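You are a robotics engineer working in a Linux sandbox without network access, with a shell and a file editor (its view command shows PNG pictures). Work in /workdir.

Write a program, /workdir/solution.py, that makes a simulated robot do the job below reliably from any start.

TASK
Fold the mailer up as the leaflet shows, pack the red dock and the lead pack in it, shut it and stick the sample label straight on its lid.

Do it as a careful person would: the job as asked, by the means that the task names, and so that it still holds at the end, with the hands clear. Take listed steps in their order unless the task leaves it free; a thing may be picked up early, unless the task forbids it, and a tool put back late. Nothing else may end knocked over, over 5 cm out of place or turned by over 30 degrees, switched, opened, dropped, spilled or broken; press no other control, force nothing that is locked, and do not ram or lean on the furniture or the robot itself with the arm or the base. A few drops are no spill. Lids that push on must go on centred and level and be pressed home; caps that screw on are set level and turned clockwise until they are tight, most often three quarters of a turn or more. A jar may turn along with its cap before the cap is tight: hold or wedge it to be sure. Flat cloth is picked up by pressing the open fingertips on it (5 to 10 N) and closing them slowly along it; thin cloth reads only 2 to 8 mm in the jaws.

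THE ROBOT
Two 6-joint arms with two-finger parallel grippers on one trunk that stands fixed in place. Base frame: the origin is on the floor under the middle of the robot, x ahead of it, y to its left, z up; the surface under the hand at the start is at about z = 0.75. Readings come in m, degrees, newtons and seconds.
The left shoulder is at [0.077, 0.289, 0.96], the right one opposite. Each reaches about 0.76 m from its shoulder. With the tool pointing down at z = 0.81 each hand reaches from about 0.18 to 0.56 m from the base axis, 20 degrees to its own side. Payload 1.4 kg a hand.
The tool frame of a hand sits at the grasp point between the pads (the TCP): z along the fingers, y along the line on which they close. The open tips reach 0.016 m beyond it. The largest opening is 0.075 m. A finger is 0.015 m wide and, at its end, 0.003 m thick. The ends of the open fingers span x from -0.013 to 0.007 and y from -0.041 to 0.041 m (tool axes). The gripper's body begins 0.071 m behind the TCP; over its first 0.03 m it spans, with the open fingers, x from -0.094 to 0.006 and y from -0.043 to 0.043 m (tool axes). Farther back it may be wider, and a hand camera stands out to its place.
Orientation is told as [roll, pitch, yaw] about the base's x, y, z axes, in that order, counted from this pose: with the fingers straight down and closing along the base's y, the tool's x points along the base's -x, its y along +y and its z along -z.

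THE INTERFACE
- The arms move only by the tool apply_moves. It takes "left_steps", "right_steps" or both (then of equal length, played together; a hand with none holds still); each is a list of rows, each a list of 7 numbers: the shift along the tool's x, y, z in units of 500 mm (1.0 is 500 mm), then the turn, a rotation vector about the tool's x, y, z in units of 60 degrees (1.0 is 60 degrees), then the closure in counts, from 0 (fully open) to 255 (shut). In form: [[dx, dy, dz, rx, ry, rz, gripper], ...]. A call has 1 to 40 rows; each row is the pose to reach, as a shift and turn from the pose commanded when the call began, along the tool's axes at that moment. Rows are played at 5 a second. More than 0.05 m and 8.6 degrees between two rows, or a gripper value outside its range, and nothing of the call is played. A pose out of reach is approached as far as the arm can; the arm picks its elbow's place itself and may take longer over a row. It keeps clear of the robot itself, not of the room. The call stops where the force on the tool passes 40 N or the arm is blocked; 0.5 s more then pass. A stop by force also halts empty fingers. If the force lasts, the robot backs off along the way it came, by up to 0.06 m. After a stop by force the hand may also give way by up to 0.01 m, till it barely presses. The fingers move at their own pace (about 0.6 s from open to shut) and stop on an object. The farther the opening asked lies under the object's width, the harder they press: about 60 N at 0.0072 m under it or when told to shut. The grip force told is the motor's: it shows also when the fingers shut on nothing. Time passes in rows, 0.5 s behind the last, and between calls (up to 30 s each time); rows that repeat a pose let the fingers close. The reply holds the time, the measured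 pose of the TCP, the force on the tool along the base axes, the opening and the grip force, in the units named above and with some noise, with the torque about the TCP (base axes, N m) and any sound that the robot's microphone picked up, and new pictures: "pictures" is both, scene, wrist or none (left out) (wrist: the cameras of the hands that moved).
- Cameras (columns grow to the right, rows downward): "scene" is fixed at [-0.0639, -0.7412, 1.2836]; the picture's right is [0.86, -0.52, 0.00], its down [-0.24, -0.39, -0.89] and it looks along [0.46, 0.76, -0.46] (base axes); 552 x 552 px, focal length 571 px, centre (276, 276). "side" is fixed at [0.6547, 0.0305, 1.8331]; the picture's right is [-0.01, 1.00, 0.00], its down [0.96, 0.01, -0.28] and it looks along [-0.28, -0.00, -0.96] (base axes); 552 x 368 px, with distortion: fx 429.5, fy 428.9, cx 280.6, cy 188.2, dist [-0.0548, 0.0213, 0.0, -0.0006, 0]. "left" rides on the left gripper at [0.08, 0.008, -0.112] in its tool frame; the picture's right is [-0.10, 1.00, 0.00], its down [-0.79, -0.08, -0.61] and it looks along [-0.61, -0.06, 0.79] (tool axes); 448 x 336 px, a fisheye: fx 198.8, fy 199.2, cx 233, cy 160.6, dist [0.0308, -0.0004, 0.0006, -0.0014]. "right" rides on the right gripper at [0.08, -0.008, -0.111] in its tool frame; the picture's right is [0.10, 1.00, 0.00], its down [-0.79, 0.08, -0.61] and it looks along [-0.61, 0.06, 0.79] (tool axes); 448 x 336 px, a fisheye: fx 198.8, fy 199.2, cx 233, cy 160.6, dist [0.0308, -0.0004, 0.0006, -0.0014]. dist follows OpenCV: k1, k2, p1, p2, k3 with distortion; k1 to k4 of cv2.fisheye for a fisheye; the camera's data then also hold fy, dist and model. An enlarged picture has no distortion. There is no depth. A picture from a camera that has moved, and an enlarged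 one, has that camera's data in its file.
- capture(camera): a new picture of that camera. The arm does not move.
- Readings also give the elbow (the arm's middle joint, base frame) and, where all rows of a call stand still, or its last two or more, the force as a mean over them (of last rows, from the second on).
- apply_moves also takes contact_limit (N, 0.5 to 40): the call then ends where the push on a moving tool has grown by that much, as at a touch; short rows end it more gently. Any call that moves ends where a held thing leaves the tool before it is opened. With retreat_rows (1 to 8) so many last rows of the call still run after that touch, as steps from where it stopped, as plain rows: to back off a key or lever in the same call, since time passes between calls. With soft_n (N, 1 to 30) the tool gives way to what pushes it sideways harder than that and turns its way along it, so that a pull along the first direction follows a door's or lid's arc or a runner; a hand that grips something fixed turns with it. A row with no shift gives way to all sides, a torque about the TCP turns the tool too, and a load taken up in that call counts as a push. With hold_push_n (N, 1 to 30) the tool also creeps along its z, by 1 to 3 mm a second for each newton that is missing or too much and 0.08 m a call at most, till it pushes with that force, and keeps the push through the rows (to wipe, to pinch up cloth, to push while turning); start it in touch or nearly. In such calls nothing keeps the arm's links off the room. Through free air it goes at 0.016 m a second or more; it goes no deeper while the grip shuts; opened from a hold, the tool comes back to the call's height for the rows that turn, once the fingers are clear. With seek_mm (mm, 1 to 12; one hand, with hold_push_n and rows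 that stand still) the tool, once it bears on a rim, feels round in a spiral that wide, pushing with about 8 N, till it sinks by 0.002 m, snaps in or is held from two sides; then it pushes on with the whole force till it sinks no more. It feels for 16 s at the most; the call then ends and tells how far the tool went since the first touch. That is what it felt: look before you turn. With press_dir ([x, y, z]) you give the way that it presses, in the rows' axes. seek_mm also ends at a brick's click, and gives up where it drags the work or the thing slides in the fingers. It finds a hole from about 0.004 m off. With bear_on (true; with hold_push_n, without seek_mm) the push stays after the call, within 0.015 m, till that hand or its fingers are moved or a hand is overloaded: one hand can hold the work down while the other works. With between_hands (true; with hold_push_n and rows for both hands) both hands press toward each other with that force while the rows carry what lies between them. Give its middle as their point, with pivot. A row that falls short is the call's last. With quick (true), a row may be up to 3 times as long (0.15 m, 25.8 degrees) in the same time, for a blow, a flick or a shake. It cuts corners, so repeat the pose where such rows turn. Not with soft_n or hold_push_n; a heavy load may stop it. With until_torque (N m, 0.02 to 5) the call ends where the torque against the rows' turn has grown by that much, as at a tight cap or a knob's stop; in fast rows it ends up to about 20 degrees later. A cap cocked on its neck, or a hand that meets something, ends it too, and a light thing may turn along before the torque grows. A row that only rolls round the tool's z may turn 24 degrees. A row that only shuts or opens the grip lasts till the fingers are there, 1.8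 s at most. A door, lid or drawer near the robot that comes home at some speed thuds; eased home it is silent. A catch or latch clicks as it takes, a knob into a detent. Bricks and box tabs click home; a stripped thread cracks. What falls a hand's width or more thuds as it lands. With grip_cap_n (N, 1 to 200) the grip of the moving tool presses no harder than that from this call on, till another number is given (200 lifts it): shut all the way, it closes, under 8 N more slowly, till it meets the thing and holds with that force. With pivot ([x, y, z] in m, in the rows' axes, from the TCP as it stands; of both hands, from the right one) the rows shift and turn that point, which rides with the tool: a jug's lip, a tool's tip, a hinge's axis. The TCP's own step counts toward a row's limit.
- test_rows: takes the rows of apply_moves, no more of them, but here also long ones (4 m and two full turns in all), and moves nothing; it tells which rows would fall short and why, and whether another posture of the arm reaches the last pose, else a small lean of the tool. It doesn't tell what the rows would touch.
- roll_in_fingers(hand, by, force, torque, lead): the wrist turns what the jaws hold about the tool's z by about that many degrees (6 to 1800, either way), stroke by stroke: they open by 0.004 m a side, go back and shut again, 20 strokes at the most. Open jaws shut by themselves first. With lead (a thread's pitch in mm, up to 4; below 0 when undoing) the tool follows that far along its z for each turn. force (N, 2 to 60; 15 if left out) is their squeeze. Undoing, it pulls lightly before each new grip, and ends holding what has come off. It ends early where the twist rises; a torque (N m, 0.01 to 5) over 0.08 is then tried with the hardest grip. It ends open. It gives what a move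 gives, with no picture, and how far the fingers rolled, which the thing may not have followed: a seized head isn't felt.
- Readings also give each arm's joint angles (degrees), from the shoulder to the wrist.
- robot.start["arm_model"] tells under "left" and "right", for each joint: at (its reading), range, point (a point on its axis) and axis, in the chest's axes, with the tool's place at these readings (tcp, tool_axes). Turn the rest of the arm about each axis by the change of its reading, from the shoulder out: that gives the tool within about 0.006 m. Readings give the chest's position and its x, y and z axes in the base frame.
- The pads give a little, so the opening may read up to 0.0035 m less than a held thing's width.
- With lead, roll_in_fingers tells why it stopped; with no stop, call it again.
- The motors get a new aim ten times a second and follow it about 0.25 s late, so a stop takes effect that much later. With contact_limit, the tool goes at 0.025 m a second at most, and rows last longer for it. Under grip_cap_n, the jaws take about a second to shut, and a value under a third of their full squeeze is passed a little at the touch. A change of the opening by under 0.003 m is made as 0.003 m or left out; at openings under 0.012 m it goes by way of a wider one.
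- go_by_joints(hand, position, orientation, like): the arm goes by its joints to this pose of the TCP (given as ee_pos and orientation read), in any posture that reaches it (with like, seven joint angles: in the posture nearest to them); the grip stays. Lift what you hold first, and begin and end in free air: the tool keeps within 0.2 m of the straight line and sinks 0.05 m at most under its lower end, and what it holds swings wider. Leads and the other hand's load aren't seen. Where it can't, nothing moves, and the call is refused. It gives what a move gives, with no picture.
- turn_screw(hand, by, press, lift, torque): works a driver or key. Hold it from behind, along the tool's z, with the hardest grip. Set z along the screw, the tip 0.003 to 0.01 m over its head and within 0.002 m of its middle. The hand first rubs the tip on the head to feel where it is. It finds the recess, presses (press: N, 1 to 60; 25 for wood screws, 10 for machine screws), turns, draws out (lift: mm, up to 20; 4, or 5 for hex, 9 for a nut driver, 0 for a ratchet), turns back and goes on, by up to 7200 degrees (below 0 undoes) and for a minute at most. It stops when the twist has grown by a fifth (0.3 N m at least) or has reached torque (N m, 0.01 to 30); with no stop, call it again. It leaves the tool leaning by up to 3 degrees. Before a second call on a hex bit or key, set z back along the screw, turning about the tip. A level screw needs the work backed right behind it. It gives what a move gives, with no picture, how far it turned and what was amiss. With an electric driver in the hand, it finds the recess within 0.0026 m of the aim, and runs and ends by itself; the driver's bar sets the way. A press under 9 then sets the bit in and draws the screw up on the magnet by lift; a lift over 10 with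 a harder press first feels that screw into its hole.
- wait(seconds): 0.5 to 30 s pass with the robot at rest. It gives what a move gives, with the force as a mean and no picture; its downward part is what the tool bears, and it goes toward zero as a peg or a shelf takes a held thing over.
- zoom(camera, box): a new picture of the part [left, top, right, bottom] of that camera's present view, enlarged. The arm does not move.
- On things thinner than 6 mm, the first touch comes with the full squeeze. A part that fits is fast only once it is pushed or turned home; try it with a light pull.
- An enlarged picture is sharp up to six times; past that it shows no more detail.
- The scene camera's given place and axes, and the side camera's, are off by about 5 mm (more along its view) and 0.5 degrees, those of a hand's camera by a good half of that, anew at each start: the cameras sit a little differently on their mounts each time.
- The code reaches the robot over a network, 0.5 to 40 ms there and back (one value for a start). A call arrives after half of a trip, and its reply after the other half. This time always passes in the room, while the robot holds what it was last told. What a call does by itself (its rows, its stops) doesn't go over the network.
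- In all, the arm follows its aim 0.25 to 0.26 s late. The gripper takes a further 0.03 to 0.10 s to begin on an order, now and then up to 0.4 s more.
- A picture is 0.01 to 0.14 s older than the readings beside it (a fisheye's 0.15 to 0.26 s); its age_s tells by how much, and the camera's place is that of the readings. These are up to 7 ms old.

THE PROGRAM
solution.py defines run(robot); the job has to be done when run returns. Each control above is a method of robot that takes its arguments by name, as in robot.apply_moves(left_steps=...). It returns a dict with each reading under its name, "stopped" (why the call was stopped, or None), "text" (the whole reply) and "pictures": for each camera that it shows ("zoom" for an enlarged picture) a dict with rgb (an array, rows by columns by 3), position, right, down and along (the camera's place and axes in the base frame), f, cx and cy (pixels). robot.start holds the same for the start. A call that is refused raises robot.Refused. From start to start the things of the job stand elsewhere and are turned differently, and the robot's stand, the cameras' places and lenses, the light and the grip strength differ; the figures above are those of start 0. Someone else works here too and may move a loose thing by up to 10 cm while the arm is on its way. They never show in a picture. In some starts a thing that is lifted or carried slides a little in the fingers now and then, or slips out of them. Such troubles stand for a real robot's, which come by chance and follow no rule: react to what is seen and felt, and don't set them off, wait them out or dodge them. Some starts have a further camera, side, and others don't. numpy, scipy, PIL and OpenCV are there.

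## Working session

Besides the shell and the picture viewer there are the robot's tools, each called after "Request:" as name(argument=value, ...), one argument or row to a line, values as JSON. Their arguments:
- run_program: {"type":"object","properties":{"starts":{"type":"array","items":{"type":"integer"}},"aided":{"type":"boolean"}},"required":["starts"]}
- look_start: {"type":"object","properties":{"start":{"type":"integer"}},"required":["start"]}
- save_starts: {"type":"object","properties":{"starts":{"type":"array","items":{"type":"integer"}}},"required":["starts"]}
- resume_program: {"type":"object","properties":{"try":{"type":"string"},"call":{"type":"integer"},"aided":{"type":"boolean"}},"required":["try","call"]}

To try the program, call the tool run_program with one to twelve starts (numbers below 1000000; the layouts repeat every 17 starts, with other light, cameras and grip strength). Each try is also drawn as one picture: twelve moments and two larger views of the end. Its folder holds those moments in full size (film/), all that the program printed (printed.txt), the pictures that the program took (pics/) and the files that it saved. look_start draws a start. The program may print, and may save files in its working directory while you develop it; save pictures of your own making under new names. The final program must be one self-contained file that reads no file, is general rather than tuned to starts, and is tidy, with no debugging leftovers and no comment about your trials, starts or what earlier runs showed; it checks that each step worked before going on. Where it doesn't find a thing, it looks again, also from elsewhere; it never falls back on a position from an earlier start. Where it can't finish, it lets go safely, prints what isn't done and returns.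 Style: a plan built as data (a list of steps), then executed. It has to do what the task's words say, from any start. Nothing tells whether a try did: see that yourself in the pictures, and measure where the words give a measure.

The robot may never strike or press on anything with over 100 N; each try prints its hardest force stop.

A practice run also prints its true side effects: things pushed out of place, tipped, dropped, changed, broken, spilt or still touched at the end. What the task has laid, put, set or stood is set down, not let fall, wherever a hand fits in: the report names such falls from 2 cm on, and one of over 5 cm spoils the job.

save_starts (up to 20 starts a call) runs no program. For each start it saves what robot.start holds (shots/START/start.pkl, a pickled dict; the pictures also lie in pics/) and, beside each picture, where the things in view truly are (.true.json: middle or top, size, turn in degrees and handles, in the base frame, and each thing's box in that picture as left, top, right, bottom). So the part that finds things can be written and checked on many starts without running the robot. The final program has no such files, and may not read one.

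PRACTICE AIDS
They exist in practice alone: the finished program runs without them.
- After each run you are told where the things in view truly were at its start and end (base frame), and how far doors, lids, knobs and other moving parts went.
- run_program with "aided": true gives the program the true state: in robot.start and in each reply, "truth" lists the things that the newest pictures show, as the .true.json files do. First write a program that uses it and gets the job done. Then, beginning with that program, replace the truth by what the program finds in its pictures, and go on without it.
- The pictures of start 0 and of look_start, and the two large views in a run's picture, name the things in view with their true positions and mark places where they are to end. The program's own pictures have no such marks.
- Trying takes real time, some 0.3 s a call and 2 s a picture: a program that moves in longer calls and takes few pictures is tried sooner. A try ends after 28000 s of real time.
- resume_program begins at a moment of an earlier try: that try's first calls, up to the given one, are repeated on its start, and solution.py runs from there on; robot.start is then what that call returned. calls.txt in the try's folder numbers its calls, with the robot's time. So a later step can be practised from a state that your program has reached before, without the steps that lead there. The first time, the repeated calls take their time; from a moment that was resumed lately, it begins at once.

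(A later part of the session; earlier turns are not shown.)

```bash
cd /workdir; cat src/e_room.py src/f_rig.py src/g_acalib.py
```

```text
# ---------------------------------------------------------------- room for the arms
def slab(outline, low, high):
    """The bounding planes of a convex outline that is thick from low to high."""
    corners = cv2.convexHull(np.float32(outline)[:, :2] * 1000)
    corners = cv2.approxPolyDP(corners, 1.5, True)[:, 0] / 1000
    sides = np.insert(ConvexHull(corners).equations, 2, 0, 1)
    return np.r_[np.resize(sides, (8, 4)), [[0, 0, 1, -high], [0, 0, -1, low]]]


def block(T, length, width, low, high):
    return slab(np.array([[1, 1], [1, -1], [-1, -1], [-1, 1]]) * [length / 2, width / 2], low, high) @ inv(T)


PANEL_SLABS = np.array([slab(outline, 0, CARD) for _, _, _, outline in PANELS.values()])
SHELF = block(np.eye(4), 0.31, 0.94, 0.0, 0.925)
WANTED = np.clip(0.15 * FROM_TIP, 0.002, 0.015)


def slab_distances(slabs, points):
    d = (slabs.swapaxes(0, 1).reshape(-1, 4).astype(np.float32) @ np.c_[points, np.ones(len(points))].T.astype(np.float32))
    d = d.reshape(10, len(slabs), -1)
    side, face = d[:8].max(0), d[8:].max(0)
    return np.hypot(np.maximum(side, 0), np.maximum(face, 0)) + np.minimum(np.maximum(side, face), 0)


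class Room:
    """The mailer as it was last seen, and what else stands on the bench."""

    def __init__(self):
        self.M, self.folds, self.worked, self.things = None, {}, {}, {}

    def crowding(self, balls, folds=None, touching=(), reach=0.03):
        """For each arm in a batch: 0 with room to spare, 1 where it touches something, more where it cuts into it.

        The last bit of the fingers may touch what is named in touching."""
        names, slabs = ['shelf', *self.things], [SHELF, *self.things.values()]
        if self.M is not None:
            for k, (name, T) in enumerate(panel_poses(self.M, {**self.folds, **(folds or {})}).items()):
                if T[2, 2] < 0.999 or abs(T[2, 3] - TABLE_Z) > 0.002:
                    names.append(name)
                    slabs.append(PANEL_SLABS[k] @ inv(T))
        near = balls[:, :-4]
        d = slab_distances(np.array(slabs), near.reshape(-1, 3)).reshape(len(slabs), len(balls), -1)
        d = np.concatenate([d, [near[..., 2] - TABLE_Z - CARD]]) - RADII[:-4]
        for k, name in enumerate(names + ['bench']):
            if name in touching:
                d[k][:, FROM_TIP[:-4] < (0.015 if name == 'bench' else reach)] = 1
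        return np.maximum(1 - d.min(0) / WANTED[:-4], 0).max(1)


class Sweep:
    """The space that an arm takes up, as a grid of distances."""
    CELL, FAR = 0.008, 0.07

    def __init__(self, balls):
        balls = np.c_[balls.reshape(-1, 3), np.resize(RADII, balls.size // 3)]
        balls = balls[np.unique(np.round(balls / [0.004, 0.004, 0.004, 0.001]), axis=0, return_index=True)[1]]
        self.corner = balls[:, :3].min(0) - 0.13
        self.grid = np.full(np.ceil((balls[:, :3].max(0) + 0.13 - self.corner) / self.CELL).astype(int), self.FAR, np.float32)
        for *centre, radius in balls:
            at, n = (centre - self.corner) / self.CELL, (radius + self.FAR) / self.CELL
            window = tuple(slice(int(c - n) + 1, int(c + n) + 1) for c in at)
            x, y, z = (np.float32((np.arange(w.start, w.stop) - c) * self.CELL) ** 2 for w, c in zip(window, at))
            np.minimum(self.grid[window], np.sqrt(x[:, None, None] + y[:, None] + z) - np.float32(radius), out=self.grid[window])

    def crowding(self, balls):
        d = map_coordinates(self.grid, np.moveaxis((balls - self.corner) / self.CELL, -1, 0), order=1, cval=self.FAR)
        return np.maximum(1 - (d - RADII).min(-1) / 0.018, 0)


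def strain(q):
    """0 for joints well inside their range, 1 at a stop."""
    return np.maximum(1 - joint_margin(q) / 12, 0)


# ---------------------------------------------------------------- motion
NO_PUSH = np.zeros(3)
LEANS = rot(unit(RANDOM.standard_normal((1500, 3))), np.linspace(0, 45, 1500))


class Arm:
    """One arm: its readings, its command, and how its true pose differs from what is read."""

    def __init__(self, hand, reading):
        self.hand, self.s = hand, SIDE[hand]
        self.offset, self.lean, self.mount = np.zeros(6), np.zeros(6), np.eye(4)
        self.opening = self.sent_opening = OPEN
        self.update(reading)
        self.relax()

    def update(self, reading):
        h = self.hand
        self.told = pose(tool_axes(*reading[h + '_orientation']), reading[h + '_ee_pos']) @ TIP
        self.q = ik(h, self.told)
        self.width = reading[h + '_gripper_width']
        self.force = np.array(reading[h + '_contact_force'], float)

    def relax(self):
        """The command has become the measured pose."""
        self.command, self.aim, self.push, self.queue = self.q.copy(), self.q.copy(), NO_PUSH, np.zeros((0, 7))

    def error(self, q, lean=0.0):
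        return self.offset + SAG * gravity_load(self.hand, q) - BACKLASH * lean

    def true_pose(self, q, lean=0.0):
        return fk(self.hand, q + self.error(q, lean))

    @property
    def pose(self):
        return self.true_pose(self.q, self.lean)

    @property
    def goal(self):
        return self.true_pose(self.aim)

    def solve(self, T):
        """Joint readings at which the hand truly is at T."""
        q = ik(self.hand, T)
        return q - self.error(q)

    def within_reach(self, T, margin=8):
        """T, leaned about the fingertips no more than the arm needs, or None."""
        leaned = pose(LEANS @ T[:3, :3], T[:3, 3])
        fine = joint_margin(self.solve(leaned)) > margin
        return leaned[fine.argmax()] if fine.any() else None

    def bodies(self, T=None, opening=None, push=None):
        """The arm's balls where it truly is and where its command lies."""
        T, opening, push = (self.goal, self.opening, self.push) if T is None else (T, opening, push)
        q = self.solve(T)
        return arm_balls(self.hand, np.stack([ik(self.hand, T), q + give(self.hand, q, push)]), opening)

    def commands(self, q, openings, pushes):
        """The joint command for each step of a way: led by friction and by the push."""
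        leans, last = [], self.aim if self.push.any() or len(self.queue) else self.q
        for step in q:
            self.lean = np.clip(self.lean + (step - last) / np.radians(0.2), -1, 1)
            leans.append(self.lean)
            last = step
        self.aim, self.push, self.opening = q[-1], pushes[-1], openings[-1]
        return np.c_[q + (0.85 * FRICTION + BACKLASH) * np.array(leans) + give(self.hand, q, pushes), openings]

    def queued(self, count=0):
        """The last command sent and those that wait, the last one repeated till so many wait."""
        rows = np.r_[[[*self.command, self.sent_opening]], self.queue]
        return rows[np.minimum(np.arange(max(count + 1, len(rows))), len(rows) - 1)]

    def rows(self, count):
        """Takes so many commands off the queue, as rows."""
        commands, self.queue = self.queued(count)[1:count + 1], self.queue[count:]
        D = TIP @ inv(fk(self.hand, self.command)) @ fk(self.hand, commands[:, :6]) @ inv(TIP)
        self.command, self.sent_opening = commands[-1, :6], commands[-1, 6]
        closure = np.clip(255 * (1 - commands[:, 6] / OPEN), 0, 255)
        return np.c_[D[:, :3, 3] / 0.5, np.degrees(log_rot(D[:, :3, :3])) / 60, closure].tolist()


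def resample(values, counts):
    """Each stretch between two rows of values cut into so many steps."""
    return np.concatenate([np.linspace(a, b, n + 1)[1:] for a, b, n in zip(values, values[1:], counts)])


def steps_for(poses, step, turn):
    distance, angle = gap(poses[:-1], poses[1:])
    return np.ceil(np.maximum(np.maximum(distance / step, angle / turn), 1e-6)).astype(int)


class Rig:
    """Both arms, the cameras and the room."""

    def __init__(self, robot):
        self.robot, self.reply, self.room, self.clicks = robot, robot.start, Room(), 0
        self.arms = {hand: Arm(hand, robot.start) for hand in SIDE}
        self.left, self.right = self.arms.values()

    def other(self, arm):
        return self.right if arm is self.left else self.left

    def call(self, name, **arguments):
        reply = getattr(self.robot, name)(**arguments)
        if 'left_ee_pos' in reply:
            for line in reply['text'].split('\n'):  # DEV
                if line and not line.startswith(('t:', 'left_', 'right_', 'chest', 'left joints', 'right joints')):  # DEV
                    log('   !', self.robot.n, line[:170])  # DEV
            self.reply = reply
            self.clicks += len(re.findall('heard:.*click', reply['text']))
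            for arm in self.arms.values():
                arm.update(reply)
        return reply

    def enqueue(self, arm, commands):
        """Queues joint commands in rows that are short enough, as early as the other arm's queue leaves room for them."""
        other, commands = self.other(arm), np.r_[arm.queued()[-1:], commands]
        commands = resample(commands, steps_for(fk(arm.hand, commands[:, :6]) @ inv(TIP), 0.046, 8.2))
        start, theirs = len(arm.queue), other.queue[len(arm.queue):]
        if len(theirs):
            mine, theirs = arm_balls(arm.hand, commands[:, :6], commands[:, 6]), arm_balls(other.hand, theirs[:, :6], theirs[:, 6])
            apart = np.array([(norm(theirs[:, :, None] - balls) - RADII[:, None] - RADII).min((1, 2)) for balls in mine])
            row, their_row = np.nonzero(apart < np.minimum(0.03, apart[:, -1:] - 0.003))
            start += min(max(their_row - row + 3, default=0), len(theirs))
        arm.queue = np.r_[arm.queued(start)[1:], commands]

    def flush(self, **options):
        """Plays all that is queued. Card that gives way between the fingers ends a call, but not the move."""
        while count := min(40, max(len(arm.queue) for arm in self.arms.values())):
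            queues = {arm: arm.queue for arm in self.arms.values() if len(arm.queue)}
            reply = self.call('apply_moves', **{arm.hand + '_steps': arm.rows(count) for arm in queues}, **options)
            if gave_way := re.search(r'row (\d+).*left the tool', reply['stopped'] or ''):
                for arm in queues:
                    arm.command, arm.queue = arm.q.copy(), arm.queue[:0]
                for arm, queue in queues.items():
                    self.enqueue(arm, queue[min(int(gave_way[1]), len(queue)) - 1:])
            elif reply['stopped'] or 'out of reach' in reply['text']:
                for arm in queues:
                    self.call('go_by_joints', hand=arm.hand, position=list(self.reply[arm.hand + '_ee_pos']),
                              orientation=list(self.reply[arm.hand + '_orientation']))
                    arm.relax()
                raise Trouble('a move fell short: %s' % (reply['stopped'] or 'out of reach'))

    def wait(self, seconds):
        self.flush()
        self.call('wait', seconds=seconds)

    def move(self, arm, poses, opening=None, push=NO_PUSH, step=0.028, turn=5.0):
        """Queues straight lines through the poses."""
        poses = np.r_[[arm.goal], np.reshape(poses, (-1, 4, 4))]
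        extras = np.zeros((len(poses), 7))
        extras[0], extras[1:, 0], extras[1:, 1:] = [arm.opening, *wrench(arm.push)], arm.opening if opening is None else opening, wrench(push)
        change = np.diff(extras, axis=0)
        counts = np.maximum(steps_for(poses, step, turn), np.ceil(np.maximum(norm(change[:, 1:4] / [2.5, 2.5, 5.5]), abs(change[:, 0]) / 0.014))).astype(int)
        q = arm.solve(np.concatenate([blend(A, B, np.arange(1, n + 1) / n) for A, B, n in zip(poses, poses[1:], counts)]))
        if joint_margin(q).min() < 1:
            raise Trouble('the %s hand cannot reach %s' % (arm.hand, np.round(poses[-1, :3, 3], 2)))
        extras = resample(extras, counts)
        self.enqueue(arm, arm.commands(q, extras[:, 0], extras[:, 1:]))

    def travel(self, arm, T, opening=None, touching=()):
        """Queues a curve through free air to T that keeps the arm clear."""
        opening = arm.opening if opening is None else opening
        first, last, others = arm.aim, arm.solve(T), Sweep(self.other(arm).bodies())
        if joint_margin(last) < 1:
            raise Trouble('the %s hand cannot reach %s' % (arm.hand, np.round(T[:3, 3], 2)))
        scale = np.radians([12, 12, 15, 15, 15, 20])

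        def curve(X, t):
            t = t[:, None]
            return first + (last - first) * t + 3 * t * (1 - t) * scale * ((1 - t) * X[:, None, :6] + t * X[:, None, 6:])

        def opening_at(t):
            return arm.opening + (opening - arm.opening) * np.clip(3 * t - 1, 0, 1)

        def tightness(X):
            t = (1 - np.cos(np.linspace(0, np.pi, 22))) / 2
            q = curve(X, t)
            balls = arm_balls(arm.hand, q + arm.error((first + last) / 2), opening_at(t))
            balls = balls.reshape(-1, *balls.shape[2:])
            tight = np.maximum(self.room.crowding(balls, touching=touching), others.crowding(balls)).reshape(len(X), -1)
            tips = balls[:, 0].reshape(len(X), -1, 3)
            away = np.minimum(norm(tips - tips[:, :1]), norm(tips - tips[:, -1:]))
            loose = self.room.crowding(balls - np.clip(0.3 * away, 0, 0.02).reshape(-1, 1, 1) * EZ, touching=touching).reshape(len(X), -1)
            return np.maximum(np.maximum(tight, 0.6 * np.minimum(loose, 1.5)), strain(q))

        def cost(X):
            tight = tightness(X)
            return (tight ** 2).max(1) + (tight ** 2).mean(1) + 0.01 * (X ** 2).sum(1)
        x = np.zeros(12)
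        straight = tightness(x[None])[0]
        if straight.max() > max(0.3, straight[0], straight[-1]) + 0.05:
            x = search(cost, 12, count=24, rounds=6)[1]
            if tightness(x[None]).max() > max(0.92, straight[0] + 0.1):
                raise Trouble('no way for the %s hand to %s' % (arm.hand, np.round(T[:3, 3], 2)))
        t = np.linspace(0, 1, 41)
        distance, angle = gap(*(lambda P: (P[:-1], P[1:]))(fk(arm.hand, curve(x[None], t)[0])))
        length = np.r_[0, np.cumsum(np.maximum(distance / 0.038, angle / 7.0) + 1e-6)]
        n = int(np.ceil(length[-1])) + 1
        even = np.arange(1, n + 1) / n
        t = np.interp(length[-1] * (even - 0.1 * np.sin(2 * np.pi * even) / np.pi), length, t)
        self.enqueue(arm, arm.commands(curve(x[None], t)[0], opening_at(t), np.zeros((n, 3))))

    def rise(self, arm, height=0.05):
        """Draws the hand back along its fingers and upward."""
        T = arm.goal
        T = shift(height * unit(EZ - T[:3, 2])) @ T
        leaned = arm.within_reach(T, 3)
        self.move(arm, T if leaned is None else leaned, step=0.015)

    def clear_way(self, arm, bodies):
        """Sends the arm home if it stands where the other one is to go."""
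        if Sweep(bodies).crowding(arm.bodies()).max() > 0:
            self.travel(arm, home_pose(arm))

    def grip(self, arm, opening, **options):
        self.move(arm, [arm.goal] * 3, opening, arm.push)
        self.flush(**options)

    def settle(self, arm, tolerance=0.0012, tries=3):
        """Nudges each joint until the hand is where it was sent."""
        self.flush()
        for _ in range(tries):
            if gap(arm.pose, arm.goal)[0] < tolerance:
                break
            miss = arm.aim + BACKLASH * arm.lean - arm.q
            onward = miss * arm.lean > 0
            back = ~onward & (np.abs(miss) > np.radians([0.3, 0.15, 0.17, 0.3, 0.4, 0.6]))
            arm.lean = np.where(back, np.sign(miss), arm.lean)
            lead = arm.command + miss * (onward | back) + back * (1.5 * FRICTION + 2 * BACKLASH) * arm.lean
            self.enqueue(arm, [[*lead, arm.opening]])
            self.flush()

    def hand_view(self, arm, box=None):
        """A picture from a hand at rest, placed by the arm's true pose."""
        self.flush()
        if box is None:
            view = View(self.call('capture', camera=arm.hand)['pictures'][arm.hand])
        else:
            view = View(self.call('zoom', camera=arm.hand, box=[int(v) for v in box])['pictures']['zoom'])
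        view.T = arm.pose @ arm.mount @ inv(arm.told) @ view.told
        return view


# ---------------------------------------------------------------- calibration on the flat blank
TIP_BOX = (170, 105, 296, 199)
TIP_CORNERS = np.array([mm(5.5, -38.8, -0.3), mm(5.5, 38.8, -0.3)])


def fingertip_pixels(view):
    """The two open fingertips, dark against the card, or None."""
    red = view.smooth[..., 0]
    h, w = red.shape
    dark = (red < 0.5 * np.percentile(red[:h // 3], 50)) & ~is_bench(view.smooth)
    count, labels = cv2.connectedComponents(cv2.morphologyEx(dark.astype(np.uint8), cv2.MORPH_OPEN, np.ones((3, 3))))
    fingers = np.isin(labels, np.setdiff1d(labels[-5], [0]))
    tips = []
    for half in (np.arange(w) < w / 2, np.arange(w) >= w / 2):
        v, u = np.nonzero(fingers & half)
        if len(v) < 500:
            return None
        tip = np.array([u[v < v.min() + 4].mean(), v.min() - 0.5])
        if not is_card(view.colours(tip + np.array([[0, -6.], [-7, -4], [7, -4]]))).all():
            return None
        tips.append(tip)
    return np.array(tips)


def fit_arms(rig, sightings, tips, M):
    """Fits joint offsets, camera mounts and the blank's pose to what the hands saw of the blank."""
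    spread = np.r_[np.radians([1.5, 2, 2, 4, 4, 2]), np.radians([0.5] * 3), [0.005] * 3]

    def unpack(x):
        for k, arm in enumerate(rig.arms.values()):
            y = x[3 + 12 * k:15 + 12 * k] * spread
            arm.offset, arm.mount = y[:6], pose(rv(y[6:9]), y[9:])
        return M @ flat_pose(0.03 * x[0], 0.03 * x[1], 3 * x[2], 0)

    def misfit(x):
        blank, r = unpack(x), [x]
        for arm, q, lean, camera, on_blank, weight in sightings:
            seen, model = blank @ on_blank @ inv(camera) @ inv(arm.mount), arm.true_pose(q, lean)
            r += [weight * (seen - model)[:3, 3] / 0.0013, weight * log_rot(seen[:3, :3].T @ model[:3, :3]) / np.radians(0.25)]
        for arm, camera, rays in tips:
            r.append((unit(apply(inv(arm.mount @ camera), TIP_CORNERS)) - rays).ravel() / 0.001)
        return np.concatenate(r)
    fit = least_squares(misfit, np.zeros(27), loss='soft_l1', f_scale=2, max_nfev=15)
    return unpack(fit.x), misfit(fit.x)


def sighting(arm, view, M, weight=1.0):
    T = camera_from_blank(view, M)
    if T is None:
        return []
    camera = inv(arm.told) @ view.told
    return [(arm, arm.q.copy(), arm.lean.copy(), camera, inv(M) @ T, weight)]


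def home_pose(arm):
    return pose(tool_axes(0, 0, 15 * arm.s), [0.29, 0.37 * arm.s, 0.95])


CALIBRATION_POSES = [(40, 0, 100, 0, 0, 0), (20, 0, 55, 0, 0, 40), (-70, 0, 60, 10, -25, 70), (80, -30, 60, 0, -25, 20),
                     (20, 130, 70, -35, -10, -20), (0, 80, 60, 20, -10, -40)]


def calibrate(rig):
    views = {k: View(v) for k, v in rig.reply['pictures'].items()}
    for arm in rig.arms.values():
        rig.travel(arm, home_pose(arm))
    rig.flush()
    rig.fixed = {k: View(rig.call('capture', camera=k)['pictures'][k]) for k in views if k not in SIDE}
    M, score = find_blank(list(rig.fixed.values()))
    sightings, tips = [], []
    for arm in rig.arms.values():
        s = arm.s
        for k, (x, y, z, roll, pitch, yaw) in enumerate(CALIBRATION_POSES):
            T = arm.within_reach(M @ pose(tool_axes(-s * roll, pitch, -s * yaw), mm(x, s * y, z)))
            if T is None:
                continue
            rig.travel(arm, T)
            rig.move(arm, arm.goal)
            sightings += sighting(arm, rig.hand_view(arm), M)
            if k and not any(seen[0] is arm for seen in tips):
                view = rig.hand_view(arm, TIP_BOX)
                found = fingertip_pixels(view)
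                if found is not None:
                    tips.append((arm, inv(arm.told) @ view.told, view.rays(found)))
            if k == 0:
                M, _ = fit_arms(rig, sightings, tips, M)
        rig.travel(arm, home_pose(arm))
    M, r = fit_arms(rig, sightings, tips, M)
    log('cal', len(sightings), len(tips), np.sqrt((r[27:] ** 2).mean()))  # DEV
    rig.room.M, rig.room.folds = M, dict.fromkeys(NAMES[1:], 0.0)
    for view in rig.fixed.values():
        T = camera_from_blank(view, M, (14, 9, 6, 4, 3))
        log('fixed', T is not None)  # DEV
        view.T = view.T if T is None else T
```

```bash
cd /workdir; cat src/h_stroke.py src/g_track.py
```

```text
# ---------------------------------------------------------------- strokes
PAD, TIPS = mm(5.5, 0, 0), mm(5.5, 2.5, 0)       # half the size of a pad's end and of the shut fingertips


def key(point, axes, opening=SHUT, push=NO_PUSH, folds=None, finger=0, half=TIPS, toward=-EZ, against=None, share=0.0,
        back=0.0, moved=np.eye(4), step=0.008, ways=()):
    """One moment of a stroke: the hand, turned like axes, has its fingertips at point.

    finger (1 or -1) means the inner end of one finger instead. Of a patch of that half size, the corner is meant that
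    leads toward; against is a panel's slab that the fingers must stay behind. share blends the stroke's first and
    last free turn, back draws the hand back along its fingers, and moved then carries the whole pose along.
    step is how far a row goes on the way there; ways are the directions in which the work holds the hand back."""
    return dict(point=np.array(point, float), axes=axes, opening=opening, push=wrench(push), folds=folds or {},
                finger=finger, half=half, toward=toward, against=against, share=share, back=back, moved=moved, step=step,
                ways=np.reshape(ways, (-1, 3)))


def overlap(k, R, p):
    """How far the fingers reach through the panel that they push."""
    balls = np.concatenate([(FINGER + [0, k['opening'] / 2, 0, 0]) * [1, s, 1, 1] for s in (1, -1) if s * k['finger'] >= 0])
    centres = apply(pose(R, p), balls[:, :3])
    beside = np.maximum((centres @ k['against'][:8, :3].T + k['against'][:8, 3]).max(-1) - 0.003, 0)
    return np.maximum(((centres - k['point']) @ k['toward'] + balls[:, 3] - 0.001 - 3 * beside).max(-1), 0)


class Stroke:
    """A hand's way, told in the frame of the work, with some freedom in how the hand is turned.

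    It comes through free air, meets the work, works and leaves: four lists of keys.
    freedom holds rotation vectors (degrees) for its beginning and its end; slide holds shifts of the whole way."""

    def __init__(self, arm, frame, parts, freedom, touching, slide=(), reach=0.03):
        self.arm, self.frame, self.keys, self.touching, self.reach = arm, frame, sum(parts, []), touching, reach
        self.meets, self.works, self.leaves, _ = np.cumsum([len(part) for part in parts])
        self.freedom = [np.radians(np.reshape(f, (-1, 3))) for f in freedom]
        self.slide = np.reshape(slide, (-1, 3))
        self.size = sum(map(len, self.freedom)) + len(self.slide)
        self.x, self.offset = np.zeros(self.size), np.zeros(3)
        self.openings = np.array([k['opening'] for k in self.keys])

    @property
    def pushes(self):
        return np.array([k['push'] for k in self.keys]) @ np.kron(np.eye(2), self.frame[:3, :3].T)

    def placed(self, frame):
        stroke = copy.copy(self)
        stroke.frame = frame
        return stroke

    def poses(self, X=None):
        if X is None:
            return shift(self.offset) @ self.poses(self.x[None])[:, 0]
        first, change, slide = np.split(2 * np.tanh(X / 2), np.cumsum([len(f) for f in self.freedom]), 1)
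        first, poses = rv(first @ self.freedom[0]), []
        for k in self.keys:
            R = (rv(k['share'] * change @ self.freedom[1]) @ first if k['share'] else first) @ k['axes']
            corner = k['finger'] * k['opening'] / 2 * EY + k['half'] * np.tanh(8 * k['toward'] @ R)
            p = k['point'] + slide @ self.slide - turned(R, corner)
            if k['against'] is not None:
                p = p - overlap(k, R, p)[:, None] * k['toward']
            poses.append(self.frame @ k['moved'] @ pose(R, p - k['back'] * R[..., 2]))
        return np.array(poses)

    def play(self, rig, first, last=None):
        part = slice(first, last)
        if self.keys[part]:
            steps = np.array([k['step'] for k in self.keys[part]])
            rig.move(self.arm, self.poses()[part], self.openings[part], self.pushes[part], steps, 5.0)

    def come(self, rig):
        rig.travel(self.arm, self.poses()[0], self.openings[0])
        self.play(rig, 1, self.meets)

    def meet(self, rig):
        self.play(rig, self.meets, self.works)

    def work(self, rig):
        """Plays key by key, pushing on harder where the hand is held back. False if the hand lost its way."""
        arm, poses, extra = self.arm, self.poses(), np.zeros(3)
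        for n in range(self.works, self.leaves):
            k = self.keys[n]
            ways = k['ways'] @ self.frame[:3, :3].T
            extra = ways @ extra @ ways
            for _ in range(3 if n == self.leaves - 1 else 1):
                rig.move(arm, poses[n], k['opening'], self.pushes[n] + wrench(extra), k['step'], 5.0)
                rig.flush()
                miss = (arm.goal - arm.pose)[:3, 3]
                log('    ', n, '@%d' % rig.robot.n, (miss @ self.frame[:3, :3] * 1e3).round(), (ways @ extra).round(1), ang(rig, *k['folds']), [round(a) for a in k['folds'].values() if np.ndim(a) == 0], ang(rig, *WATCH), 'w', round(arm.width * 1e3), round(k['opening'] * 1e3))  # DEV
                if norm(miss) > 0.025:
                    return False
                leads = give(arm.hand, arm.aim, ways)
                extra = np.clip(ways @ extra + 0.8 * np.linalg.solve(leads * STIFFNESS @ leads.T, ways @ miss), -5, 5) @ ways
                if norm(ways @ miss) < 0.003:
                    break
        return True

    def leave(self, rig):
        self.play(rig, self.leaves)

    def bodies(self):
        return self.arm.bodies(self.poses(), self.openings, self.pushes)

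    def tightness(self, X, room, others, weight=1.0):
        """How tight the way is at each key: 0 with room to spare, 1 at a touch or a joint's stop."""
        arm, tight = self.arm, []
        for n, (k, T, push) in enumerate(zip(self.keys, self.poses(X), self.pushes)):
            q = ik(arm.hand, T)
            balls, led = arm_balls(arm.hand, q, k['opening']), q - arm.offset + give(arm.hand, q, push)
            touching = self.touching if self.meets <= n < len(self.keys) - 1 else ()
            parts = [room.crowding(balls, k['folds'], touching, self.reach), strain(q - arm.offset), strain(led)]
            if k['against'] is None:
                parts.append(1 - T[:, :3, 2] @ (self.frame @ k['moved'])[:3, :3] @ k['toward'] / 0.15)
            if others is not None:
                parts.append(weight * others.crowding(balls))
                if push.any():
                    parts.append(weight * others.crowding(arm_balls(arm.hand, led, k['opening'])))
            tight.append(np.max(parts, 0))
        return np.array(tight)

    def choose(self, room, others=None, weight=1.0, spread=1.0):
        """Picks the free turns that leave the most room; others is the other arm's sweep."""
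        def cost(X):
            tight = self.tightness(X, room, others, weight) ** 2
            return tight.max(0) + 0.3 * tight.mean(0) + 0.03 * (X ** 2).sum(1)
        self.cost, self.x = search(cost, self.size, self.x, count=40, rounds=5, spread=spread)
        self.tight = self.tightness(self.x[None], room, others).max()
        return self


def best_of(strokes, room, others=None):
    return min((s.choose(room, others) for s in strokes), key=lambda s: s.cost)


def plan_pair(room, strokes, holds):
    """The best stroke of one hand together with a hold of the other."""
    pairs = []
    for attempt in range(4):
        likely = {arm: Sweep(holds(stroke).choose(room).bodies()) for arm, stroke in {s.arm: s for s in strokes}.items()}
        for stroke in sorted((copy.copy(s).choose(room, likely[s.arm], 0.2) for s in strokes), key=lambda s: s.cost):
            if pairs and stroke.cost > pairs[0][0] - 0.05:
                break
            hold = holds(stroke)
            for weight in (0.3, 1.0):
                hold.choose(room, Sweep(stroke.bodies()), weight, 0.8)
                stroke.choose(room, Sweep(hold.bodies()), weight, 0.7)
                if hold.tight < 0.3:
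                    break
            hold.tight = hold.tightness(hold.x[None], room, Sweep(stroke.bodies())).max()
            pairs = sorted(pairs + [(stroke.cost + hold.cost, stroke, hold)], key=lambda pair: pair[0])
        _, stroke, hold = pairs[0]
        if not 0.5 + 0.1 * attempt < max(stroke.tight, hold.tight) < 2.5 - 0.5 * attempt:
            break
    log('   plan', stroke.arm.hand, attempt, [s.keys is stroke.keys for s in strokes].index(True), round(stroke.tight, 2), stroke.x.round(1), round(hold.tight, 2), hold.x.round(1))  # DEV
    return stroke, hold


# ---------------------------------------------------------------- following the mailer
NAMES = list(PANELS)
PARENTS = [None if parent is None else NAMES.index(parent) for parent, *_ in PANELS.values()]


def carried_by():
    """[a, b] tells whether panel b moves along when panel a is folded."""
    carried = np.eye(len(NAMES), dtype=bool)
    for k, parent in enumerate(PARENTS[1:], 1):
        carried[:, k] |= carried[:, parent]
    return carried


def edge_table():
    """Samples of all edges: their panel, the fold that they are the crease of (else 0), and point, direction and normal."""
    rows = []
    for k, (_, _, _, outline) in enumerate(PANELS.values()):
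        for sample in edge_samples(outline, 0.007):
            creases = [j for j, (_, at, axis, other) in enumerate(PANELS.values()) if j and k in (j, PARENTS[j])
                       and norm(np.cross(sample[0] - at, axis)) < 0.0003 and (other @ axis).min() < sample[0] @ axis < (other @ axis).max()]
            if k not in creases:
                rows.append((k, sum(creases), sample))
    return [np.array(column) for column in zip(*rows)]


CARRIED = carried_by()
EDGE_PANEL, EDGE_CREASE, EDGES = edge_table()


def ramp(x, low, high):
    return np.clip((x - low) / (high - low), 0, 1)


class Clues:
    """What a picture shows of card, bench and edges, and what stands in its way."""

    def __init__(self, view, balls, things, slack=(0.003, 0.7)):
        self.view, self.slack, rgb = view, slack, view.smooth
        warm = warmth(rgb)
        shades = np.stack([np.log(rgb.sum(-1) + 40), 4 * warm], -1)
        gx, gy = (cv2.Sobel(shades, -1, *order, scale=1 / 8) for order in ((1, 0), (0, 1)))
        tensor = cv2.GaussianBlur(np.stack([(gx * gx - gy * gy).sum(-1), (2 * gx * gy).sum(-1)], -1), (0, 0), 0.8)
        card = ramp(warm, 0.04, 0.09) * ramp(rgb[..., 1] / (rgb[..., 0] + 1), 0.5, 0.6) * (rgb[..., 0] > rgb[..., 1])
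        clear = view.inside(np.stack(np.meshgrid(*map(np.arange, view.size)), -1), 4).astype(np.uint8)
        rings = np.array([[np.cos(a), np.sin(a)] for a in np.linspace(0, 2 * np.pi, 12, endpoint=False)])
        for centre, radius in zip(balls, np.resize(RADII, len(balls))):
            ray = centre - view.T[:3, 3]
            if norm(ray) > radius + 0.03 and unit(ray) @ view.T[:3, 2] > 0.2:
                ring = centre + (radius + 0.002) * rings @ pointing(ray, view.T[:3, 0])[:, :2].T
                cv2.fillConvexPoly(clear, np.clip(view.project(ring), -9999, 9999).astype(np.int32), 0)
        self.shades, self.things = shades, list(things)
        self.maps = np.dstack([card, is_bench(rgb), clear, tensor]).astype(np.float32)

    def at(self, uv):
        """Card, bench, not hidden, and the two parts of the edges' direction."""
        u, v = np.moveaxis(np.clip(np.round(uv), 0, self.view.size - 1).astype(int), -1, 0)
        return np.moveaxis(self.maps[v, u], -1, 0)

    def in_sight(self, P, poses):
        """Whether points, in batches with their panels' poses, are not hidden by the mailer or other things."""
        eye, seen = self.view.T[:3, 3], np.ones(P.shape[:-1], bool)
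        rays = (P - eye).astype(np.float32).swapaxes(-1, -2)
        for planes in [PANEL_SLABS[k] @ inv(poses[..., k, :, :]) for k in range(len(NAMES))] + self.things:
            rate = planes[..., :3].astype(np.float32) @ rays + np.float32(1e-9)
            t = -(planes @ np.r_[eye, 1])[..., None].astype(np.float32) / rate
            enter, leave = np.where(rate < 0, t, 0).max(-2), np.where(rate > 0, t, 1).min(-2)
            seen &= (enter > leave) | ((1 - enter) * norm(P - eye) < 0.003)
        return seen

    def across(self, P, along, out):
        """Pixels of edge points, and the picture's directions across those edges, outward."""
        uv = self.view.project(P)
        normal = unit((self.view.project(P + 0.001 * along) - uv)[..., ::-1] * [-1, 1] + 1e-9)
        return uv, normal * np.where(((self.view.project(P + 0.001 * out) - uv) * normal).sum(-1) < 0, -1, 1)[..., None]

    def support(self, edges, poses):
        """For each edge sample: above 0 where the picture shows it, below where it does not, 0 where it is hidden."""
        uv, normal = self.across(*edges)
        _, _, clear, a, b = self.at(uv)
        strength = np.sqrt(np.maximum(a * (normal[..., 0] ** 2 - normal[..., 1] ** 2) + 2 * b * normal.prod(-1), 0))
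        card, bench, *_ = self.at(self.view.project(edges[0] - 0.005 * edges[2]))
        shown = np.maximum(card, self.at(uv - 2 * normal)[0]) * ramp(strength, 0.012, 0.06) * (1.6 - 0.6 * self.at(uv + 3 * normal)[0])
        return (shown - 0.45 - bench) * clear * self.in_sight(edges[0], poses)

    def match(self, edges, poses, reach):
        """The edge samples that are seen within reach: their index, how far off (pixels), and how that changes as they move."""
        uv, normal = self.across(*edges)
        index = np.nonzero(self.at(uv)[2] * self.in_sight(edges[0], poses))[0]
        uv, normal, P, s = uv[index], normal[index], edges[0][index], np.arange(-reach - 3, reach + 3.1, 0.5)
        line = uv[:, None] + normal[:, None] * s[:, None]
        shades = np.stack([map_coordinates(self.shades[..., k], line.T[::-1], order=1, mode='nearest').T for k in range(2)], -1)
        card, _, clear, *_ = self.at(line)
        strength = norm(shades[:, 7:-5] - shades[:, 5:-7])
        peak = (strength > np.roll(strength, 1, 1)) & (strength >= np.roll(strength, -1, 1)) & (abs(s[6:-6]) < reach)
        merit = peak * np.sqrt(ramp(strength, 0.025, 0.5)) * card[:, :-12] * (2 - card[:, 12:]) * clear[:, 12:] * np.exp(-(s[6:-6] / reach) ** 2)
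        good = np.nonzero(merit.max(1, initial=0) > 0.1)[0]
        k, P, normal = merit[good].argmax(1), P[good], normal[good]
        a, b, c = (strength[good, k + j] for j in (-1, 0, 1))
        slope = np.stack([((self.view.project(P + 1e-4 * e) - uv[good]) * normal).sum(1) / 1e-4 for e in np.eye(3)], 1)
        rim = CARD / 2 * abs((slope * np.cross(edges[1], edges[2])[index[good]]).sum(1)) * (1 - card[good, k + 12])
        self.expected = len(index)
        return index[good], s[k + 6] + 0.25 * (a - c) / (a - 2 * b + c - 1e-9) - rim, slope


def all_poses(M, folds):
    return np.stack(np.broadcast_arrays(*panel_poses(M, folds).values()), -3)


def placed_edges(poses, chosen):
    """Points, directions and normals of the chosen edge samples."""
    T = poses[..., EDGE_PANEL[chosen], :, :]
    P, along, out = (turned(T[..., :3, :3], EDGES[chosen, k]) for k in range(3))
    return P + T[..., :3, 3], along, out


def slide_to_fit(clues, M, folds, spread):
    """The mailer's rough place: where the pictures show card on it and bench round it."""
    poses = all_poses(M, folds)
    P, _, out = placed_edges(poses, slice(None, None, 2))
    sets = []
    for points, sign in ((np.r_[P - 0.004 * out, P - 0.02 * out], 1), (np.r_[P + 0.004 * out, P + 0.02 * out], -1)):
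        for c in clues:
            eye = c.view.T[:3, 3]
            sets.append((c, sign, apply(inv(M), points if sign > 0 else points[c.in_sight(eye + 3 * (points - eye), poses)])))

    def placed(X):
        return M @ flat_pose(0.01 * X[..., 0], 0.01 * X[..., 1], 3 * X[..., 2], 0)

    def cost(X):
        total = 0.2 * np.sqrt(1 + (X ** 2).sum(1))
        for c, sign, points in sets:
            card, bench, clear, *_ = c.at(c.view.project(apply(placed(X), points[None])))
            total += (clear * (0.3 * (1 - card) + 0.7 * bench if sign > 0 else card) - 0.3 * clear).sum(1)
        return total
    x = search(cost, 3, count=40, rounds=5, spread=spread)[1]
    return placed(search(cost, 3, x, count=30, rounds=4, spread=0.2 * spread)[1])


def fit_edges(clues, M, folds, free, unsure=(), reaches=(7, 5, 3, 2), anchor=0.02):
    """Fits the mailer's place, the free folds and each camera to the edges seen, leaving out the unsure panels.

    Gives the place, the folds, and the share of the edges in sight that were met."""
    folds, turning = dict(folds), [NAMES.index(name) for name in free]
    chosen = np.nonzero(~CARRIED[[NAMES.index(name) for name in unsure]].any(0)[EDGE_PANEL])[0]
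    spread = np.concatenate([[anchor, anchor, 10 * anchor], np.full(len(free), 0.1)] + [np.repeat([c.slack[0], np.radians(c.slack[1])], 3) for c in clues])
    total, first = np.zeros(len(spread)), 3 + len(free)
    for reach in reaches:
        poses, rows, misses = all_poses(M, folds), [], []
        edges = placed_edges(poses, chosen)
        for n, c in enumerate(clues):
            index, miss, slope = c.match(edges, poses, reach)
            P, J = edges[0][index], np.zeros((len(index), len(spread)))
            J[:, :2], J[:, 2] = slope[:, :2], np.cross(P - M[:3, 3], slope)[:, 2]
            for column, k in enumerate(turning, 3):
                _, at, axis, _ = PANELS[NAMES[k]]
                J[:, column] = CARRIED[k, EDGE_PANEL[chosen[index]]] * (np.cross(P - apply(poses[k], at), slope) @ poses[k, :3, :3] @ axis)
            J[:, first + 6 * n:first + 6 * n + 6] = -np.c_[slope, np.cross(P - c.view.T[:3, 3], slope)]
            rows.append(J * spread)
            misses.append(miss)
        J, miss, x = np.concatenate(rows), np.concatenate(misses), np.zeros(len(spread))
        for scale in (0.6, 0.35, 0.25):
            weight = 1 / (1 + ((miss - J @ x) / (scale * reach)) ** 2)
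            x = np.linalg.solve(J.T @ (J * weight[:, None]) + np.eye(len(x)), J.T @ (weight * miss) - total)
        total, met, x = total + x, (abs(miss - J @ x) < 1).sum(), x * spread
        M = shift([*x[:2], 0]) @ M @ pose(rv(x[2] * EZ), np.zeros(3))
        folds.update({name: folds[name] + np.degrees(a) for name, a in zip(free, x[3:])})
        for c, y in zip(clues, x[first:].reshape(-1, 6)):
            c.view.T = pose(rv(y[3:]) @ c.view.T[:3, :3], c.view.T[:3, 3] + y[:3])
    return M, folds, met / max(sum(c.expected for c in clues), 40)


def search_folds(clues, M, folds, name, free, worked):
    """The likeliest angles of a panel and of all that hang on it, and how well the pictures support them."""
    k, expected = NAMES.index(name), folds.get(name, 0.0)
    rigid = CARRIED[k] & ~CARRIED[[NAMES.index(other) for other in worked if other != name and CARRIED[k, NAMES.index(other)]]].any(0)
    chosen = np.nonzero(rigid[EDGE_PANEL])[0]
    bent = np.array([90] + [abs(folds[other]) for other in NAMES[1:]])
    angles, own = np.array([expected]), np.zeros(1)
    if name in free:
        low, high = (0 if PARENTS[k] == 0 else -75, 130) if name in worked else (expected - 30, expected + 30)
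        angles = np.r_[expected, np.arange(max(low, 0) if PARENTS[k] == 0 else low, high, 1.5)]
        poses = all_poses(M, {**folds, name: angles})
        edges = placed_edges(poses, chosen)
        support = sum(c.support(edges, poses) for c in clues) * np.interp(bent[EDGE_CREASE[chosen]], [0, 40], [0.4, 1])
        doubt = np.minimum(abs(angles - expected) / (40 if name in worked else 4), 5) + 100 * (edges[0][..., 2].min(1) < TABLE_Z - 0.012)
        own, whole = support[:, EDGE_PANEL[chosen] == k].sum(1) - doubt, support.sum(1) - doubt
        tries = [whole.argmax()]
        for j in np.argsort(-np.maximum(own, whole)):
            if len(tries) < (3 if name in worked and CARRIED[k].sum() > 1 else 1) and abs(angles[tries] - angles[j]).min() > 5:
                tries.append(j)
        angles, own = angles[tries], own[tries]
    results = []
    for angle, score in zip(angles, own):
        found = {**folds, name: angle} if k else folds
        for child in (NAMES[j] for j, parent in enumerate(PARENTS) if parent == k):
            more, found = search_folds(clues, M, found, child, free, worked)
            score += more
        results.append((score, found))
    return max(results, key=lambda result: result[0])


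def track(clues, M, folds, free, worked, spread=1.5):
    """The mailer's place and folds, and how sure they are. folds holds what is expected of the panels that were worked on."""
    M = slide_to_fit(clues, M, folds, spread)
    M, _, _ = fit_edges(clues, M, folds, [], worked)
    _, folds = search_folds(clues, M, folds, 'floor', [name for name in free if not name.startswith('top')], worked)
    return fit_edges(clues, M, folds, free, reaches=(4, 3, 2, 2))


def watch_pose(arm, M):
    return arm.within_reach(shift(M[:3, 3]) @ pose(rot(EZ, yaw_of(M) / 2), np.zeros(3))
                            @ pose(pointing([0.15, -0.45 * arm.s, -1], -EX), mm(-15, 160 * arm.s, 135)))


def fixed_view(rig, camera, point, radius):
    """An enlarged picture of what lies round a point, placed by the camera's corrected pose."""
    whole = rig.fixed[camera]
    half = whole.f[0] * radius / norm(point - whole.T[:3, 3]) * whole.size / whole.size[1]
    corner = np.clip(whole.project(point) - half, 0, np.maximum(whole.size - 2 * half, 0))
    box = [int(v) for v in (*corner, *np.minimum(corner + 2 * half, whole.size))]
    view = View(rig.call('zoom', camera=camera, box=box)['pictures']['zoom'])
    view.T = whole.T @ inv(whole.told) @ view.told
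    return view


def clues_of(rig, view, **options):
    balls = np.concatenate([arm_balls(arm.hand, ik(arm.hand, arm.pose), arm.width) for arm in rig.arms.values()])
    return Clues(view, balls, rig.room.things.values(), **options)


def watch(rig):
    """Pictures of the mailer from both hands, drawn back, and from the scene camera."""
    arms = [arm for arm in rig.arms.values() if watch_pose(arm, rig.room.M) is not None]
    for arm in sorted(arms, key=lambda arm: len(arm.queue)):
        rig.travel(arm, watch_pose(arm, rig.room.M), OPEN)
        rig.move(arm, arm.goal)
    views = [rig.hand_view(arm) for arm in arms]
    return [clues_of(rig, view) for view in views] + [clues_of(rig, fixed_view(rig, 'scene', apply(rig.room.M, mm(50, 0, 40)), 0.24), slack=(0.002, 0.15))]
```

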